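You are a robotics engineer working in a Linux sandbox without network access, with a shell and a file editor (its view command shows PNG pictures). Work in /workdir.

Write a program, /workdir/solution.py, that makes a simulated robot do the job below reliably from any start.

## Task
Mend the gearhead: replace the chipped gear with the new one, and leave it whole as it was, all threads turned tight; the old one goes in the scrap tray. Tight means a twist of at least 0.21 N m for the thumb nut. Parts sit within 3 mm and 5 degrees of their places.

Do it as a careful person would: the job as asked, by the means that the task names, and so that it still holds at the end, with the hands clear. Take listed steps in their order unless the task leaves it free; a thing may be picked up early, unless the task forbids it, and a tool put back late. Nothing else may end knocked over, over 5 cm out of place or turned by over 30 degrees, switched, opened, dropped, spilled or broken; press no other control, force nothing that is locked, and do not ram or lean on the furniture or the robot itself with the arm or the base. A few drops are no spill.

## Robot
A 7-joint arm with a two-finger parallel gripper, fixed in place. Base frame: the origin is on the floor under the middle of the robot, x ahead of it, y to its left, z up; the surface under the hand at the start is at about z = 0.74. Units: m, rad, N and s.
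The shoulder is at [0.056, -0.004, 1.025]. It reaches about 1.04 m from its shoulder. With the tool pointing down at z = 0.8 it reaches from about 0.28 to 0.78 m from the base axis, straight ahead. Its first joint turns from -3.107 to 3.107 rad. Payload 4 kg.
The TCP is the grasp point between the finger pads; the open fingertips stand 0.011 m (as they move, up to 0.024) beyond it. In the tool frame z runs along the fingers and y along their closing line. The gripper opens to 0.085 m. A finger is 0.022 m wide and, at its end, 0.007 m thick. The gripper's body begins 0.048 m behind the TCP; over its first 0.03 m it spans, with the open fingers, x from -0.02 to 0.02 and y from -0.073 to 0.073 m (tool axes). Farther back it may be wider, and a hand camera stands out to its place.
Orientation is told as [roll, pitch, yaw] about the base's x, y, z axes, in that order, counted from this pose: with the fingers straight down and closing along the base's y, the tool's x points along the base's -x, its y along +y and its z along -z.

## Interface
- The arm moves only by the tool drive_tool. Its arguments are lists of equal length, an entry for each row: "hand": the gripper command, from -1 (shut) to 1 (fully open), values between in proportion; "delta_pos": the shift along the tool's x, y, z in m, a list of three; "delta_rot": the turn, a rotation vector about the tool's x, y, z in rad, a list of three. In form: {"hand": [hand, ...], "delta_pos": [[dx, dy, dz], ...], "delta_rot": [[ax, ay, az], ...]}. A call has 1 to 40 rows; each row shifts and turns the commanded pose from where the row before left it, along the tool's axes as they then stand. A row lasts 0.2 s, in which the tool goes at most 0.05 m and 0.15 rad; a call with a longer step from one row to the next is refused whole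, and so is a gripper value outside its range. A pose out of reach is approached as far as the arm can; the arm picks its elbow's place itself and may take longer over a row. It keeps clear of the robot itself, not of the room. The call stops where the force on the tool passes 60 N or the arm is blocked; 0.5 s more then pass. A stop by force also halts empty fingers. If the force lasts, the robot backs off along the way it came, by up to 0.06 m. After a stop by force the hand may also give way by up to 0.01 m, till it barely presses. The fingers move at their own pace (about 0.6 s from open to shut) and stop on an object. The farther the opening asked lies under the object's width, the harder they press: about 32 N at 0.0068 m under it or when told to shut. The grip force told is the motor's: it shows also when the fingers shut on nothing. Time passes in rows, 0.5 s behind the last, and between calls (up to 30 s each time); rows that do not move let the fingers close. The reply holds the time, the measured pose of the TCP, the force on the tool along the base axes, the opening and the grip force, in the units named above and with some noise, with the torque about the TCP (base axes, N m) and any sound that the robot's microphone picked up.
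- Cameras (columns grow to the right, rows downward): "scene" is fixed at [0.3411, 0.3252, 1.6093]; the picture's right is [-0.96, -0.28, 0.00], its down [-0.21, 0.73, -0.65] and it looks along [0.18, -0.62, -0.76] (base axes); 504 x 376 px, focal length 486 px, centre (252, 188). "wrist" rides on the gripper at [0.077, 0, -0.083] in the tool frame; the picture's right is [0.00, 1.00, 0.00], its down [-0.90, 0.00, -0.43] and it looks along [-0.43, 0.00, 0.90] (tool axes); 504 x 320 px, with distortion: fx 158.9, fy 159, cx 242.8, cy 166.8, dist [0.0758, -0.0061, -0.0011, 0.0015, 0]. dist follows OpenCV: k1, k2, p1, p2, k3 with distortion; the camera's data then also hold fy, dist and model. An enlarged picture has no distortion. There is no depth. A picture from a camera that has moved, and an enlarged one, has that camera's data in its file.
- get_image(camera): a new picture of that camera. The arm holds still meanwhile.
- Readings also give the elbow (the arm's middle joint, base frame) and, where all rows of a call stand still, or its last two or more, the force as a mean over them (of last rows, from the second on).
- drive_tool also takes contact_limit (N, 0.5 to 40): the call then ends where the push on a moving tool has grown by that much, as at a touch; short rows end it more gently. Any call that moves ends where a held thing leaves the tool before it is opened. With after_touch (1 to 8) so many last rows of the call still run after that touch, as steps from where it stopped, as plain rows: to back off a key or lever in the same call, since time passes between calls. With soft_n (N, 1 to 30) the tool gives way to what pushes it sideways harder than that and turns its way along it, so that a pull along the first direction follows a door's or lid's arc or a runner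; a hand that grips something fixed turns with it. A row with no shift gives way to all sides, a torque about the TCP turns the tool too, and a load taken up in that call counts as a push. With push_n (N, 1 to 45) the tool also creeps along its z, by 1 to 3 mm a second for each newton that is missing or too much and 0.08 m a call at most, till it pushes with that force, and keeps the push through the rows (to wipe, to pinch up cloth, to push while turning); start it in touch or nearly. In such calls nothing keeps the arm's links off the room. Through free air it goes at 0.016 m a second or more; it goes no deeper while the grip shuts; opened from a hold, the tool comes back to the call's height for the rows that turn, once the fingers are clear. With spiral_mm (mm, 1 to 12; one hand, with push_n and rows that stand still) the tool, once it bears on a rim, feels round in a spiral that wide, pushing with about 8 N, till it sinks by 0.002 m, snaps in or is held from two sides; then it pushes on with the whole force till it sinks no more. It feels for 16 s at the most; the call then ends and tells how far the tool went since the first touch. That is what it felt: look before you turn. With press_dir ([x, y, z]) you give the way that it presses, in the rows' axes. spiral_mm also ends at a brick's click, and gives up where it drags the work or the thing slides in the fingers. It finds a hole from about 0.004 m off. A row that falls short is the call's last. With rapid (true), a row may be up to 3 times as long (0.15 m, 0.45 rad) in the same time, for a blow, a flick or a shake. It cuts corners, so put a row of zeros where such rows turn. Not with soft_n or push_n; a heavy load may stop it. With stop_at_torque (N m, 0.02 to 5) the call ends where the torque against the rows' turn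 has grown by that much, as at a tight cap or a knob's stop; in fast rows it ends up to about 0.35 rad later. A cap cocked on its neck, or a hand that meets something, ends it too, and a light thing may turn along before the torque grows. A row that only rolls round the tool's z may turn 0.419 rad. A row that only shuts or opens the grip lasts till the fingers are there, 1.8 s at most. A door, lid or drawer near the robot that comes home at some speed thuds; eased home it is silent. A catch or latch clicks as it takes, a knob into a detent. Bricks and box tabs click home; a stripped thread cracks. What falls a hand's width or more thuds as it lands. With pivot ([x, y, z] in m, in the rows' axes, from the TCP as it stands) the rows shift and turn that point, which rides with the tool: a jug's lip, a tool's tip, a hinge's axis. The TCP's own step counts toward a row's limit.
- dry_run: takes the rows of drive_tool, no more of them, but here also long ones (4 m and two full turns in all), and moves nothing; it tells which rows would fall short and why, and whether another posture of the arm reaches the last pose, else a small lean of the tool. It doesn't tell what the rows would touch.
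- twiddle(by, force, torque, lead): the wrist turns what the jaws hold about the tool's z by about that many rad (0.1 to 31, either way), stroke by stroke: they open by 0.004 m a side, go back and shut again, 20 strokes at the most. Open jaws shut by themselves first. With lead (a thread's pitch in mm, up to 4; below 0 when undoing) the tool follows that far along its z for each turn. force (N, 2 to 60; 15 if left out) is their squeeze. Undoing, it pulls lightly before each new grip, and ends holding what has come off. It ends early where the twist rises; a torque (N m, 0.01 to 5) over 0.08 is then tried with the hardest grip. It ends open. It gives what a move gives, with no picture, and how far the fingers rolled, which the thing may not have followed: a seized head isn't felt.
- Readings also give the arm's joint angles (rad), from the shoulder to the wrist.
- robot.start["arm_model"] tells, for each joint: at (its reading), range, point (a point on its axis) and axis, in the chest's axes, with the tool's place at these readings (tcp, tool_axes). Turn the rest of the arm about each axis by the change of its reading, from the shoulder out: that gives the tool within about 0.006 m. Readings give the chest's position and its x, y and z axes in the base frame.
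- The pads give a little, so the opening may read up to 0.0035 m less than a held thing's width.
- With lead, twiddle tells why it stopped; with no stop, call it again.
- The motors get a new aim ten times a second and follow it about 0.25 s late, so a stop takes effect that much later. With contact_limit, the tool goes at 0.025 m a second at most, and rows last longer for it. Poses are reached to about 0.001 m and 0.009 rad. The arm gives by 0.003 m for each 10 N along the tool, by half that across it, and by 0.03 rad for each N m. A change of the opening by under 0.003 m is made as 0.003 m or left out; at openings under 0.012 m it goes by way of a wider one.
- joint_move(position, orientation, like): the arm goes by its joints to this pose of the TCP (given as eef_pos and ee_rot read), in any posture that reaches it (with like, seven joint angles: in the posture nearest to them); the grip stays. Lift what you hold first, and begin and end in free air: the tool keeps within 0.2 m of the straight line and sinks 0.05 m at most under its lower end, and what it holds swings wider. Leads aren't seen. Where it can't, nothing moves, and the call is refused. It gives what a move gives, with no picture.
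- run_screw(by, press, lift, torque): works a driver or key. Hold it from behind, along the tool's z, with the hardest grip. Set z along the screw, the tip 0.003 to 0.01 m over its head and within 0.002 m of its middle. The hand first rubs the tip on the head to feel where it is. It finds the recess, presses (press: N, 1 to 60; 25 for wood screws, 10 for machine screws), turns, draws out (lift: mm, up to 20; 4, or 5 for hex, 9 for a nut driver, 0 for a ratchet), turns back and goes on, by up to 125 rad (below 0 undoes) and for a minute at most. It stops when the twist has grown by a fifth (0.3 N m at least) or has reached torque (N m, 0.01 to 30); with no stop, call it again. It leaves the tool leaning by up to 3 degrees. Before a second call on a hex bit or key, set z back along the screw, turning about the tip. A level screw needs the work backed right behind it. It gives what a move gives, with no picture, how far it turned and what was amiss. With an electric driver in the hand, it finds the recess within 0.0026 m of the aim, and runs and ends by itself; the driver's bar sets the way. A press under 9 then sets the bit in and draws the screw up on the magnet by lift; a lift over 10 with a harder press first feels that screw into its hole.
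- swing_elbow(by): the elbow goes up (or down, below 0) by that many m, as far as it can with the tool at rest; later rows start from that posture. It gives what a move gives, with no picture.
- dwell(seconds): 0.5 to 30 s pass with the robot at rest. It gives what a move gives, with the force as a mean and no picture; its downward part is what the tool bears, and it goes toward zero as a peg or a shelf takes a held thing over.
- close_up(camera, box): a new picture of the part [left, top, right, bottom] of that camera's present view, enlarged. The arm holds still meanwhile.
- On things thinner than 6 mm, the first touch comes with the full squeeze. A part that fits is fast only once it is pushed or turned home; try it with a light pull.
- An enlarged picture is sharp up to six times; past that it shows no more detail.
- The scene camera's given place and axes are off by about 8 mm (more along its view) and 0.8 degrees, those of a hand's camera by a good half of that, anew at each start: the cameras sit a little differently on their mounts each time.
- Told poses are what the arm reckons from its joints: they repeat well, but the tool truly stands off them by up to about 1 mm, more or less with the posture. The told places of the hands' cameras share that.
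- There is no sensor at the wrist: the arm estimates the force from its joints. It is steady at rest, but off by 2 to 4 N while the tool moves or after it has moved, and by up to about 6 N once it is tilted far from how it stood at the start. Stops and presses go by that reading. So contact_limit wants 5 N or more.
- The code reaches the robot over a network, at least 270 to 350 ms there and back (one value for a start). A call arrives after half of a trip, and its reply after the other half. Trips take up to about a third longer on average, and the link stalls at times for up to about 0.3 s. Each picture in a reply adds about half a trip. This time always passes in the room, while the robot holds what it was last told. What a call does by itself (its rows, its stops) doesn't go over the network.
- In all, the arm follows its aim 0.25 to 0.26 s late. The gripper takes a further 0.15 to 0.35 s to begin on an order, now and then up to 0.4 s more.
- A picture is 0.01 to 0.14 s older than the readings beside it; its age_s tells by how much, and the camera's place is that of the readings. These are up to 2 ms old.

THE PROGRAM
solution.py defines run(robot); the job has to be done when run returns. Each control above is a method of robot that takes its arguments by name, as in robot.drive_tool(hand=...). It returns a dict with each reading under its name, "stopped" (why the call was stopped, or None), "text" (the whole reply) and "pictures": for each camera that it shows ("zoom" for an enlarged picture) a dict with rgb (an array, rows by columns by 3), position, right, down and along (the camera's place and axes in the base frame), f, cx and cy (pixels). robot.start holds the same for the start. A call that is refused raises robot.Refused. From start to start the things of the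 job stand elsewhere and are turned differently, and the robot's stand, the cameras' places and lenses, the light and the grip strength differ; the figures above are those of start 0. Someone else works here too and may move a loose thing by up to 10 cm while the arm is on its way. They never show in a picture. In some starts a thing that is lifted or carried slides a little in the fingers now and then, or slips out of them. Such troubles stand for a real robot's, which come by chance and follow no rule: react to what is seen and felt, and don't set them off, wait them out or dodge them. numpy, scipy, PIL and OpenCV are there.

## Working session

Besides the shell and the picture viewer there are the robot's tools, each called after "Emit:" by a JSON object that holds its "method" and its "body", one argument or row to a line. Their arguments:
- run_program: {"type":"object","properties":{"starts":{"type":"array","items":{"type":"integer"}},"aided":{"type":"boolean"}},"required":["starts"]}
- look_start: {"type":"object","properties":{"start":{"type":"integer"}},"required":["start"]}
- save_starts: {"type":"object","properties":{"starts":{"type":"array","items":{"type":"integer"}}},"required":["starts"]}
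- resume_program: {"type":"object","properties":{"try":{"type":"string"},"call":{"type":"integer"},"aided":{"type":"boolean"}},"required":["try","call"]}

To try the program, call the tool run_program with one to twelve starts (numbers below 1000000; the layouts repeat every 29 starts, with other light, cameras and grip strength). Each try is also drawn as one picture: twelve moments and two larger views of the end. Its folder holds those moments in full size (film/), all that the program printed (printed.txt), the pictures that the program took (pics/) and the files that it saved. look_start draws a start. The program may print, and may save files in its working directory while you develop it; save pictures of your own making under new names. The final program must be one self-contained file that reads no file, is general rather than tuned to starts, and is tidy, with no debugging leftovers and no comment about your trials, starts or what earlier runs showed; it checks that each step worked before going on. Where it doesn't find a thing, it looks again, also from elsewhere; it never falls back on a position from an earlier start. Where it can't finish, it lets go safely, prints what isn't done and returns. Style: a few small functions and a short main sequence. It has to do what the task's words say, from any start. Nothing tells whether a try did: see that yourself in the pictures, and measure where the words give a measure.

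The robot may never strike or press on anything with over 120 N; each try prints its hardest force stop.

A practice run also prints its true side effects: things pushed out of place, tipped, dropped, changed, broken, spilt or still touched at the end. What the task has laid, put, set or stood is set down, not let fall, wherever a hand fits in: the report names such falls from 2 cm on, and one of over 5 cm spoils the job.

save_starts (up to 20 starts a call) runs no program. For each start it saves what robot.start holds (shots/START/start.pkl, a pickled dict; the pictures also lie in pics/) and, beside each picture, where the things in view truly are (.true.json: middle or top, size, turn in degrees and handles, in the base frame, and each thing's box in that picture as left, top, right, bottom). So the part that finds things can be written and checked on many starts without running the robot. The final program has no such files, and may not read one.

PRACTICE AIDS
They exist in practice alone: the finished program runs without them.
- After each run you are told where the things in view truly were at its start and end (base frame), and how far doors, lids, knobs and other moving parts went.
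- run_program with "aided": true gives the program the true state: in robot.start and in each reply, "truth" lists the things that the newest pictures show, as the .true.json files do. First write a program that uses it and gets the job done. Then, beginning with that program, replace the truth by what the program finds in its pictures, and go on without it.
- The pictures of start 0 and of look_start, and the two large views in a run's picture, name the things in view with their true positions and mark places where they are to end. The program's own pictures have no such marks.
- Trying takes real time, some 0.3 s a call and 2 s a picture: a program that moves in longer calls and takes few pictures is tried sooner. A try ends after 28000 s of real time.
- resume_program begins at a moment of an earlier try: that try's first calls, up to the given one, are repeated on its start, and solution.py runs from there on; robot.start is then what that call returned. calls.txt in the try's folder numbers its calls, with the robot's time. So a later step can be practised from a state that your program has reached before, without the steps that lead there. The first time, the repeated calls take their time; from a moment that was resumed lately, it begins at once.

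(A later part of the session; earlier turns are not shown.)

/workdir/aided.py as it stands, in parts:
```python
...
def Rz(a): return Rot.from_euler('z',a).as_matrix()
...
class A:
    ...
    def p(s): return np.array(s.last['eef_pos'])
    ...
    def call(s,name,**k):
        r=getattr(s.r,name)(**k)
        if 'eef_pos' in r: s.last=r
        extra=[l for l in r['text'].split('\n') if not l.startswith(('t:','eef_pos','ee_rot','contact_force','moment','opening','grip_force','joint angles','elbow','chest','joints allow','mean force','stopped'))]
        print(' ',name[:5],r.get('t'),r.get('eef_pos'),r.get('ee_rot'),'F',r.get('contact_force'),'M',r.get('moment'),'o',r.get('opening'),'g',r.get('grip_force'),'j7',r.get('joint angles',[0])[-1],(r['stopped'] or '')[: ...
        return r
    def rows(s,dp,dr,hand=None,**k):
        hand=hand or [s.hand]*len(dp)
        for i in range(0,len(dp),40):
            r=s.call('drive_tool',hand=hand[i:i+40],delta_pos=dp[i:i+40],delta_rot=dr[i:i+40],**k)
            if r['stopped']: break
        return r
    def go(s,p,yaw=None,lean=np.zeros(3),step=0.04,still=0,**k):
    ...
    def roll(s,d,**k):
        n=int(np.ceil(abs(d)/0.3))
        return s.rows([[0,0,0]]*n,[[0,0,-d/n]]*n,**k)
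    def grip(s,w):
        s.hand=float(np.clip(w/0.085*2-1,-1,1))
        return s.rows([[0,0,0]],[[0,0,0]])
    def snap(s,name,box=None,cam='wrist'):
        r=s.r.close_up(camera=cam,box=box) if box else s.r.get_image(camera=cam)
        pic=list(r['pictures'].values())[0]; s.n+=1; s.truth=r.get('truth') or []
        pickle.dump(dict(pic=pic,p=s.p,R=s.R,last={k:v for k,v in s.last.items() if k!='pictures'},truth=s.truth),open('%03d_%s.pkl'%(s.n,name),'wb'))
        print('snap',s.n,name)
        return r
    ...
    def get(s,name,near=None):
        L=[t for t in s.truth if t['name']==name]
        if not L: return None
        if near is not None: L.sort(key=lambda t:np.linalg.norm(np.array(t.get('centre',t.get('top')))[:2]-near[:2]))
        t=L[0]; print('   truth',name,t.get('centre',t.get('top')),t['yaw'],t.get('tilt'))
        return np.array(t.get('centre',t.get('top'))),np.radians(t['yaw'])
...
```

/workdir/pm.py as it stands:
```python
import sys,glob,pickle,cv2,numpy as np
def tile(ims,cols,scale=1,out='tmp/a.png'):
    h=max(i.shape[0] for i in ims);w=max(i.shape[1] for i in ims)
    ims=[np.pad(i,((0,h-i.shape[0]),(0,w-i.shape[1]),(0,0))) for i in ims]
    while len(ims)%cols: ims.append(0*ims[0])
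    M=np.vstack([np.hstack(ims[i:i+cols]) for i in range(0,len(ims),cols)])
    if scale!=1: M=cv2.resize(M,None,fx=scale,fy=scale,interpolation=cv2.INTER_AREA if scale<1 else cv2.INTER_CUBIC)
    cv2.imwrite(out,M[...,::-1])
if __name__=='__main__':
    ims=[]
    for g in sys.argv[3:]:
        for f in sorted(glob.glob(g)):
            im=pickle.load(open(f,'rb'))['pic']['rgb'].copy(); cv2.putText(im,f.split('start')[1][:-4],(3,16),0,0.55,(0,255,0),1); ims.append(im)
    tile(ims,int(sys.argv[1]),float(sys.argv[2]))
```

View /workdir/tmp/a.png

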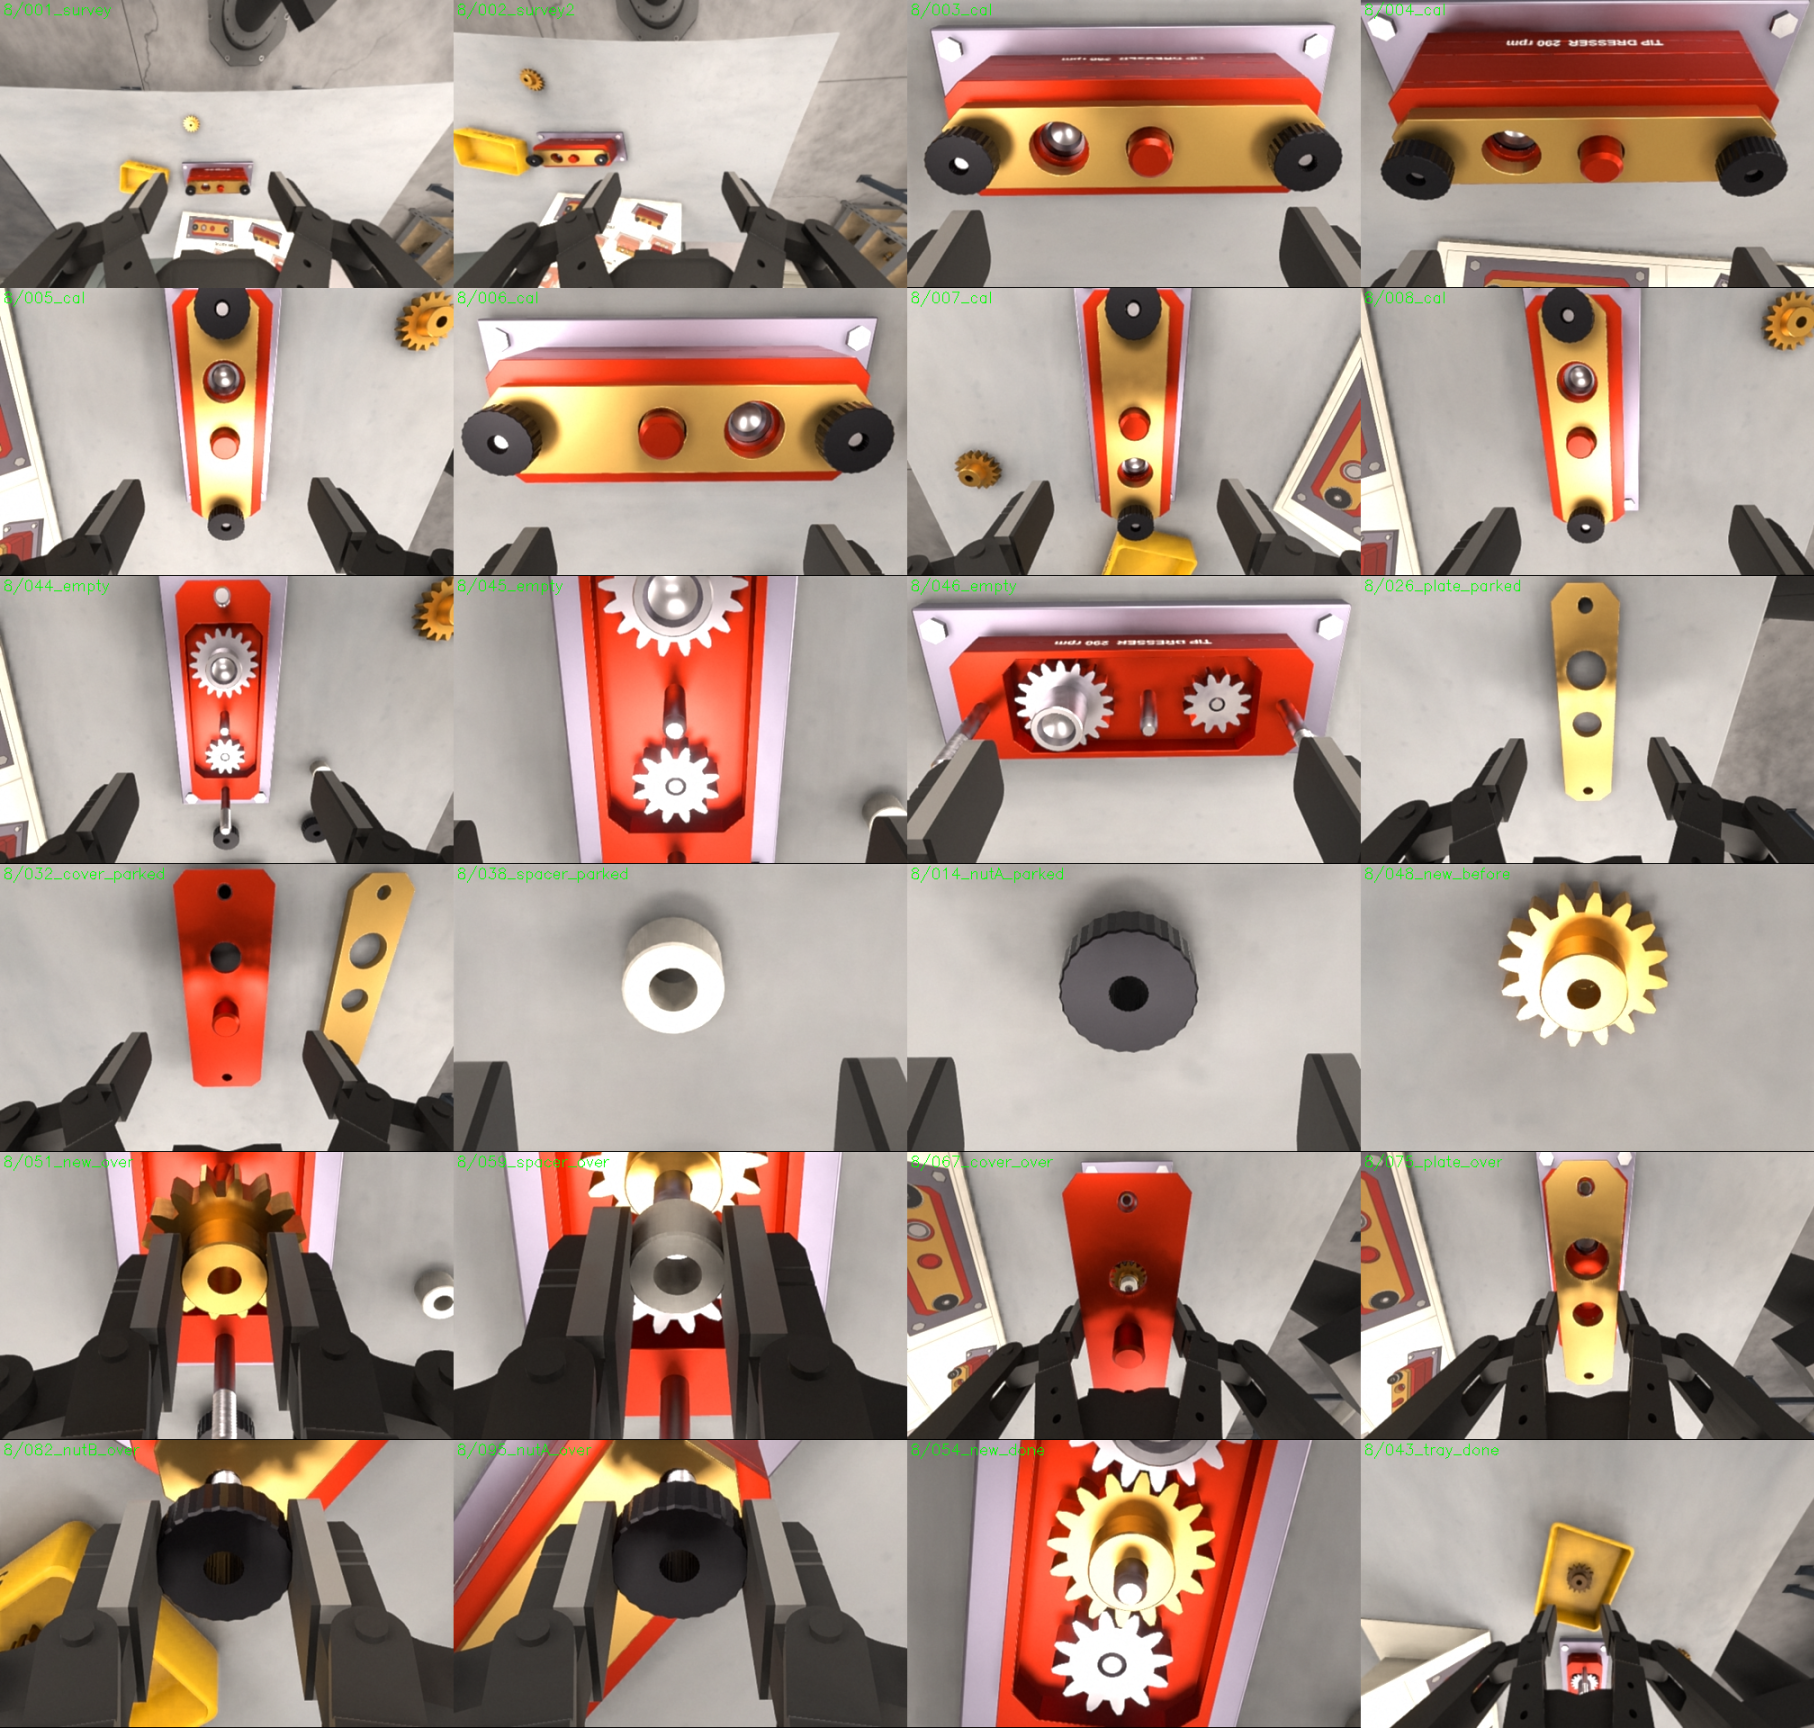

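```bash
cd /workdir; cat > geo0.py <<'E'
import numpy as np,cv2,pickle,glob
from scipy.spatial.transform import Rotation as Rot
def pose(v):
    T=np.eye(4); T[:3,3]=v[:3]; T[:3,:3]=Rot.from_rotvec(v[3:]).as_matrix(); return T
def ap(T,P): return P@T[:3,:3].T+T[:3,3]
class V:
    def __init__(s,f):
        d=pickle.load(open(f,'rb')); s.d=d; p=s.pic=d['pic']; s.im=p['rgb'].astype('f4')
        s.told=np.eye(4); s.told[:3,:3]=Rot.from_matrix(np.stack([p['right'],p['down'],p['along']],1)).as_matrix(); s.told[:3,3]=p['position']
    def px(s,C): return C[...,:2]/C[...,2:]*s.pic['f']+[s.pic['cx']-0.5,s.pic['cy']-0.5]
def circ(x,y,z,r,n=40):
    a=np.arange(n)*2*np.pi/n; return np.c_[x+r*np.cos(a),y+r*np.sin(a),0*a+z],np.c_[-np.sin(a),np.cos(a),0*a]
def line(A,B,n=20):
    A=np.array(A);B=np.array(B);t=(np.arange(n)[:,None]+.5)/n; return A+(B-A)*t,np.tile((B-A)/np.linalg.norm(B-A),(n,1))
def cat(L): return np.vstack([l[0] for l in L]),np.vstack([l[1] for l in L])
def edges(v,M,P,T,reach):
    C=ap(M,P); u=v.px(C); t=v.px(ap(M,P+1e-4*T))-u; t/=np.linalg.norm(t,axis=1)[:,None]; n=np.c_[t[:,1],-t[:,0]]
    r=np.maximum(reach*v.pic['f']/C[:,2],2); k=np.linspace(-1,1,41)
    def S(o):
        q=(u[:,None]+n[:,None]*(r[:,None]*k+o)[...,None]).astype('f4'); return cv2.remap(cv2.GaussianBlur(v.im,(0,0),0.8),q[...,0],q[...,1],cv2.INTER_CUBIC)
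    g=np.linalg.norm(S(0.7)-S(-0.7),axis=2)
    pk=(g[:,1:-1]>=g[:,2:])&(g[:,1:-1]>=g[:,:-2]); sc=pk*np.sqrt(g[:,1:-1])*np.exp(-k[1:-1]**2); j=sc.argmax(1)+1; i=np.arange(len(j))
    ok=(g[i,j]>6)&pk[i,j-1]&(u>3).all(1)&(u<[500,316]).all(1)
    return u+n*(r*k[j])[:,None],n,ok
def solve(views,tf,model,x,reaches,prior=None):
    from scipy.optimize import least_squares
    for reach in reaches:
        E=[edges(v,tf(x,i),*model(x,i),reach) for i,v in enumerate(views)]
        def res(x):
            out=[]
            for i,(v,(e,n,ok)) in enumerate(zip(views,E)):
                C=ap(tf(x,i),model(x,i)[0]); out.append((((v.px(C)-e)*n).sum(1)*C[:,2]/v.pic['f'])[ok]*1000)
            return np.concatenate(out+([prior(x)] if prior else []))
        x=least_squares(res,x,loss='cauchy',f_scale=reach*150,x_scale=0.001).x
    return x,res(x)
def rect(v,M,x0,x1,y0,y1,z,res):
    X,Y=np.meshgrid(np.arange(x0,x1,res),np.arange(y1,y0,-res)); u=v.px(ap(M,np.stack([X,Y,0*X+z],-1))).astype('f4')
    return cv2.remap(v.pic['rgb'],u[...,0],u[...,1],cv2.INTER_CUBIC)
def calib(s):
    views=[V(f) for f in sorted(glob.glob(f'runs/007_start{s}/*_cal.pkl'))]
    c=[t for t in views[0].d['truth'] if t['name']=='gear cover'][0]
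    G=pose([*c['centre'][:2],0.74,0,0,np.radians(c['yaw'])])
    def tf(x,i): return np.linalg.inv(views[i].told@pose(x[:6]))@G@pose(x[6:12])
    def model(x,i): return cat([circ(sx*0.076,0,0.087,0.015+x[12]) for sx in(-1,1)]+[line([-.055,sy*(.021+x[13]),.071],[.055,sy*(.021+x[13]),.071]) for sy in(-1,1)])
    x,r=solve(views,tf,model,np.zeros(14),[0.008,0.008,0.006,0.004,0.003,0.002,0.001,0.001],lambda x:x[:14]*np.array([20]*3+[20]*3+[1000]*3+[1000]*3+[300,300]))
    return views,G,x,r
if __name__=='__main__':
    np.set_printoptions(precision=2,suppress=True,linewidth=200)
    for s in (0,7,8,12):
        views,G,x,r=calib(s); print(s,x*1000,np.median(abs(r)),len(r)); pickle.dump((G,x),open(f'tmp/cal{s}.pkl','wb'))
E
python3 geo0.py
```

```text
0 [ 4.25  0.82  0.01  1.19  6.93 -8.06  0.99 -0.15 -0.76  0.04  1.76  0.02 -0.32 -0.02] 0.1190719479942971 680
7 [-2.04 -3.58 10.65 -3.68 -8.62 -0.33 -0.81 -0.08 -2.35 -0.05  1.09  0.02 -0.26 -0.01] 0.11437813172664776 656
8 [-0.35  3.81 -3.5   0.47  8.84 11.49 -1.17  0.08 -1.42 -0.    2.28  0.03 -0.25  0.08] 0.10870641281646708 700
12 [  3.75 -13.49  -0.78 -90.64  -1.74 -34.61   0.71   0.96   2.02  -0.01   0.01   0.01   0.15   1.91] 0.30232319113596073 442
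```

```bash
cd /workdir; sed -i 's/\[1000\]\*3+\[1000\]\*3/[1000,1000,1e5]+[1e5,1e5,1000]/' geo0.py; sed -i 's/(0,7,8,12)/(0,7,8)/' geo0.py; python3 geo0.py; cat > geo1.py <<'E'
from geo0 import *
from pm import tile
s=8; G,x=pickle.load(open(f'tmp/cal{s}.pkl','rb'))
def show(f,z,box,res,T=None,dz=0):
    v=V(glob.glob(f'runs/007_start{s}/*{f}.pkl')[0])
    if T is None: W=G@pose(x[6:12])
    else:
        t=[t for t in v.d['truth'] if t['name']==T][0]; W=pose([*t['centre'][:2],t['foot_top_z'][0],0,0,np.radians(t['yaw'])])
    im=rect(v,np.linalg.inv(v.told@pose(x[:6]))@W,*box,z,res).copy()
    for X in np.arange(np.ceil(box[0]*100)/100,box[1],0.01):
        for Y in np.arange(np.ceil(box[2]*100)/100,box[3],0.01):
            cv2.drawMarker(im,(int(round((X-box[0])/res)),int(round((box[3]-Y)/res))),(0,0,255) if abs(X)>1e-6 and abs(Y)>1e-6 else (0,255,0),cv2.MARKER_CROSS,5)
    return im
B=(-0.12,0.12,-0.05,0.05); r=0.0003
tile([show('006_cal',0.071,B,r),show('006_cal',0.062,B,r),show('003_cal',0.008,B,r),show('046_empty',0.034,B,r),show('cover_parked',0.028,B,r,'gear cover'),show('plate_parked',0.009,B,r,'guide plate')],2,1,'tmp/a.png')
B=(-0.025,0.025,-0.025,0.025); r=0.000125
tile([show('new_before',0.010,B,r,'new gear'),show('new_before',0.022,B,r,'new gear'),show('spacer_parked',0.012,B,r,'spacer bush'),show('nutA_parked',0.016,B,r,'thumb nut')],4,1,'tmp/b.png')
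a=cv2.imread('tmp/a.png');b=cv2.imread('tmp/b.png'); w=min(a.shape[1],b.shape[1]); cv2.imwrite('tmp/a.png',np.vstack([a[:,:w],b[:,:w]]))
E
python3 geo1.py
```

```text
0 [ 4.26  1.06 -0.62  0.35  7.   -8.76  1.04 -0.18 -0.    0.    0.    0.03 -0.32 -0.03] 0.1427349468133946 680
7 [-2.06 -2.42  8.55 -3.23 -8.41 -0.67 -0.71 -0.1  -0.   -0.    0.   -0.   -0.25 -0.04] 0.13956843902696808 656
8 [-0.32  4.52 -4.74  0.67  8.76 11.12 -1.09  0.06 -0.   -0.    0.    0.03 -0.26  0.05] 0.1224674660704238 699
```

View /workdir/tmp/a.png

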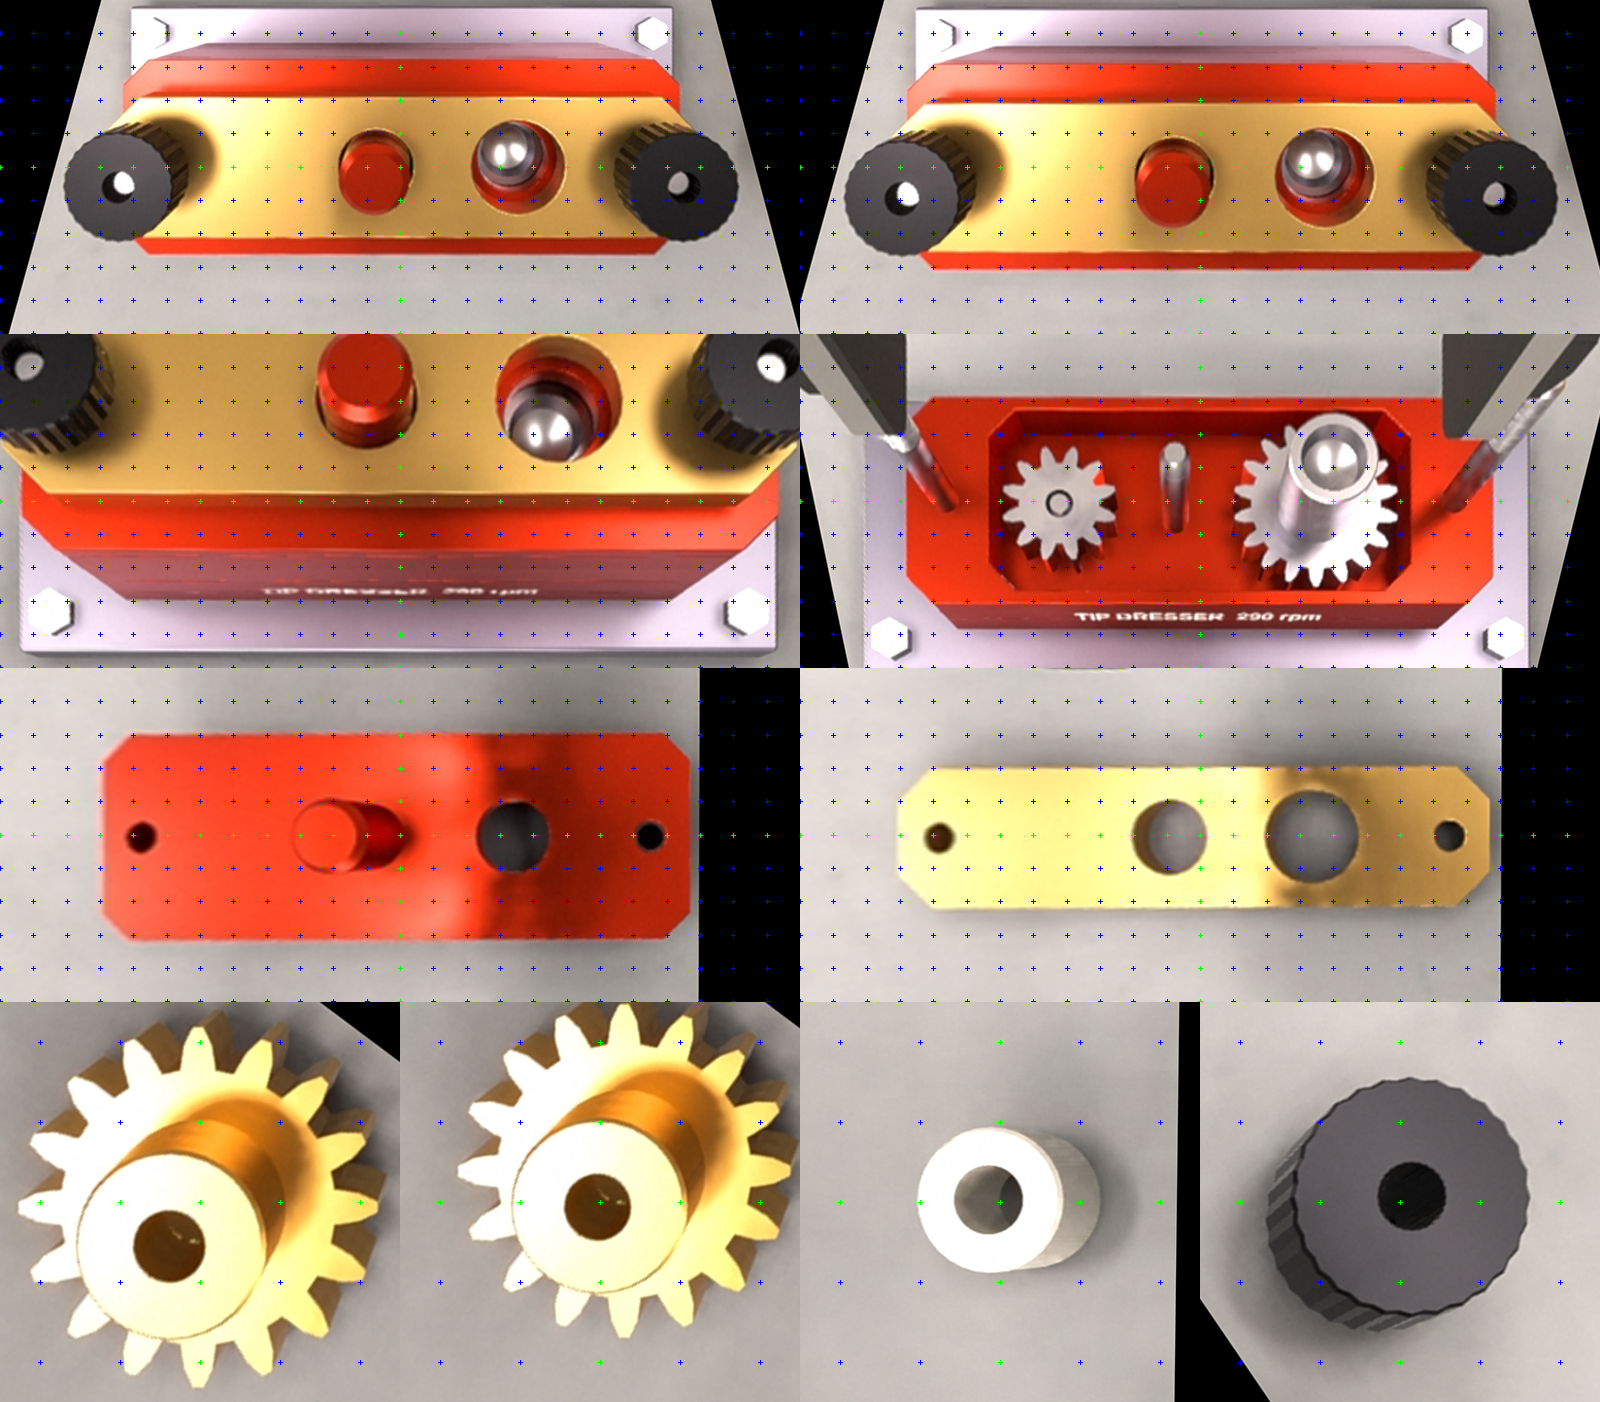

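```bash
cd /workdir; sed '/^# name: width/,$d' aided.py > lib1.py; cat > s4.py <<'E'
import sys,io,contextlib
def run(robot):
    a=A(robot); out=[]
    with contextlib.redirect_stdout(io.StringIO()):
        C,g=a.get('gear cover'); g=np.round(g/(PI/4))*PI/4; W=g+PI
        P=np.array([C[0],C[1],0])+Rz(g)@[-0.076,0,0]
        a.go([*P[:2],0.95],W); a.grip(0.046); a.go([*P[:2],0.86],W); a.go([*P[:2],0.8376],W)
        def yaw():
            a.snap('x',[200,150,300,250]); return round(np.degrees(a.get('thumb nut',P)[1]-g))
        def sweep(d,n):
            o=[]
            for i in range(n):
                r=a.rows([[0,0,0]]*4,[[0,0,d]]+[[0,0,0]]*3); o.append('%.2f'%r['moment'][2]+('!'+r['text'].split('\n')[-1] if 'crack' in r['text'] else ''))
            out.append(' '.join(o)+' -> %s'%yaw())
        a.grip(0); sweep(-0.08,10); sweep(0.08,10)
        for tq in (0.21,0.3,0.4):
            a.grip(0); a.roll(1.5); r=a.call('twiddle',by=6,force=30,lead=1.25,torque=tq); out.append(f"tq {tq} {r['stopped']} {r.get('fingers rolled')} {r.get('strokes')} {yaw()}")
            r=a.call('twiddle',by=2,force=30,lead=1.25,torque=tq); out.append(f"  again {r['stopped']} {r.get('fingers rolled')} {yaw()}")
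            a.grip(0.046); a.go([*P[:2],0.8376],W)
        a.grip(0); a.roll(1.0); a.roll(-0.5); sweep(0.08,26)
        a.grip(0.046); a.go([*P[:2],0.88],W)
        for k in range(2):
            o=[]
            Q=np.array([P[0]-0.02*k,P[1]+0.01*k,0.87+0.01*k])
            for i in range(5):
                a.go(Q,W); o.append(str(np.round((a.p-Q)*1e4).astype(int)))
            out.append(' '.join(o))
        o=[]
        for k in range(6):
            a.rows([[0,0,-0.02]]*1,[[0,0,0]]); a.rows([[0,0,0.005]]*4,[[0,0,0]]*4); o.append(str(np.round((a.p-Q)*1e4).astype(int)))
        out.append(' '.join(o))
        for b in([0,0,504,320],[200,20,300,300]):
            r=a.snap('b',b); p=r['pictures']['zoom']; out.append(str((p['rgb'].shape,p['f'],p['cx'],p['cy'],list(r))))
    print('\n'.join(out))
E
cat lib1.py s4.py > solution.py
```

```text
(no output)
```

Emit:
{"method": "run_program", "body": {
  "starts": [0,8],
  "aided": true
}}

```text
start 0: the program ran to its end; ended at 230 s after 107 calls; force stops 0; side effects: none; picture: runs/008_start0/film.png
truly, at the start (base frame, m): dressing wheel middle [0.53, -0.215, 0.778], turned -80.0 degrees; new gear middle [0.409, -0.471, 0.751], turned 71.0 degrees; gear cover middle [0.53, -0.18, 0.798], turned -90.0 degrees; guide plate middle [0.53, -0.18, 0.806], turned -90.0 degrees; thumb nut middle [0.53, -0.104, 0.819], turned -90.0 degrees; thumb nut middle [0.53, -0.256, 0.819], turned -90.0 degrees; scrap tray top [0.661, -0.479, 0.744], turned -66.0 degrees
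truly, at the end (base frame, m): dressing wheel middle [0.53, -0.215, 0.778], turned -80.0 degrees; new gear middle [0.409, -0.471, 0.751], turned 71.0 degrees; gear cover middle [0.53, -0.18, 0.798], turned -90.0 degrees; guide plate middle [0.53, -0.18, 0.806], turned -90.0 degrees; thumb nut middle [0.53, -0.104, 0.819], turned -128.0 degrees; leaflet middle [0.79, -0.102, 0.873], turned -105.0 degrees
0.00 -0.09 -0.11 -0.07 -0.14 -0.07 -0.07 -0.02 -0.04 -0.16 -> 46
-0.06 -0.10 -0.16 -0.04 -0.04 -0.04 -0.01 -0.10 -0.04 0.03 -> 0
tq 0.21 the twist at the wrist rose to the torque asked for 1.623 3 -21
  again the twist at the wrist rose to the torque asked for 0.017 -31
tq 0.3 the twist at the wrist rose to the torque asked for 1.222 3 -31
  again the twist at the wrist rose to the torque asked for 0.017 -33
tq 0.4 the twist at the wrist rose to the torque asked for 1.222 3 -34
  again the twist at the wrist rose to the torque asked for 0.017 -35
0.08 0.06 0.04 0.24 0.25 0.30 0.34 0.28 0.17 0.11 0.07 -0.14 -0.02 0.12 0.54 0.06 0.04 0.16 -0.16 -0.02 0.03 0.19 0.57 0.40 0.24 0.14 -> -38
[-4  1 -5] [1 2 3] [ 3 -4  0] [-3  5 -1] [ 2 -6 -1]
[-7 -3  4] [ 10   8 -12] [-2 -5  6] [-2  6 -2] [ 1 -3  8]
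[-3 -3  0] [-1  2  3] [-5 -6 -2] [-1  4 -1] [ 3 -2  4] [-5 -3 -1]
((319, 504, 3), 168.6, 245.7, 165.1, ['stopped', 'text', '1.06 times; it has an f, cx and cy of its own', 'truth', 'pictures'])
((319, 504, 3), 190.4, 243.5, 166.2, ['stopped', 'text', '1.20 times; it has an f, cx and cy of its own', 'truth', 'pictures'])

start 8: the program ran to its end; ended at 232 s after 107 calls; force stops 0; side effects: none; picture: runs/008_start8/film.png
truly, at the start (base frame, m): dressing wheel middle [0.258, -0.562, 0.778], turned -125.0 degrees; new gear middle [0.113, -0.466, 0.751], turned 171.0 degrees; gear cover middle [0.283, -0.537, 0.798], turned -135.0 degrees; guide plate middle [0.283, -0.537, 0.806], turned -135.0 degrees; thumb nut middle [0.337, -0.484, 0.819], turned -135.0 degrees; thumb nut middle [0.229, -0.591, 0.819], turned -135.0 degrees; scrap tray top [0.127, -0.706, 0.744], turned -152.0 degrees
truly, at the end (base frame, m): dressing wheel middle [0.258, -0.562, 0.778], turned -125.0 degrees; new gear middle [0.113, -0.466, 0.751], turned 171.0 degrees; gear cover middle [0.283, -0.537, 0.798], turned -135.0 degrees; guide plate middle [0.283, -0.537, 0.806], turned -135.0 degrees; thumb nut middle [0.337, -0.484, 0.819], turned -172.0 degrees; leaflet middle [0.534, -0.702, 0.873], turned -144.0 degrees; scrap tray middle [0.127, -0.706, 0.757], turned -152.0 degrees
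0.06 -0.16 0.04 -0.38 -0.18 -0.10 -0.06 -0.10 -0.12 -0.04 -> 45
-0.03 -0.03 -0.05 0.01 0.05 0.09 -0.15 0.03 -0.13 -0.08 -> 0
tq 0.21 the twist at the wrist rose to the torque asked for 1.641 3 -24
  again the twist at the wrist rose to the torque asked for 0.0 -27
tq 0.3 the twist at the wrist rose to the torque asked for 1.222 3 -32
  again the twist at the wrist rose to the torque asked for 0.017 -34
tq 0.4 the twist at the wrist rose to the torque asked for 1.239 3 -34
  again the twist at the wrist rose to the torque asked for 0.017 -35
0.00 0.14 0.25 0.21 0.13 0.58 0.07 0.24 0.19 0.16 -0.13 0.14 -0.09 0.08 0.42 0.53 0.33 0.31 0.04 -0.11 -0.24 0.27 0.44 0.01 0.25 0.35 -> -37
[ 1 10  2] [ 6 -6  6] [-7  4 -6] [ 5 -6 -1] [-6  4  1]
[6 1 0] [ 8  1 -2] [-5 -1 -2] [-5  7 10] [ 7 -6 -1]
[ 2 -6 -7] [  9  -6 -12] [ 1 -5 -6] [ 7 -4 -8] [  3  -2 -10] [ 8 -3 -7]
((319, 504, 3), 168.6, 245.7, 165.1, ['stopped', 'text', '1.06 times; it has an f, cx and cy of its own', 'truth', 'pictures'])
((319, 504, 3), 190.4, 243.5, 166.2, ['stopped', 'text', '1.20 times; it has an f, cx and cy of its own', 'truth', 'pictures'])
```

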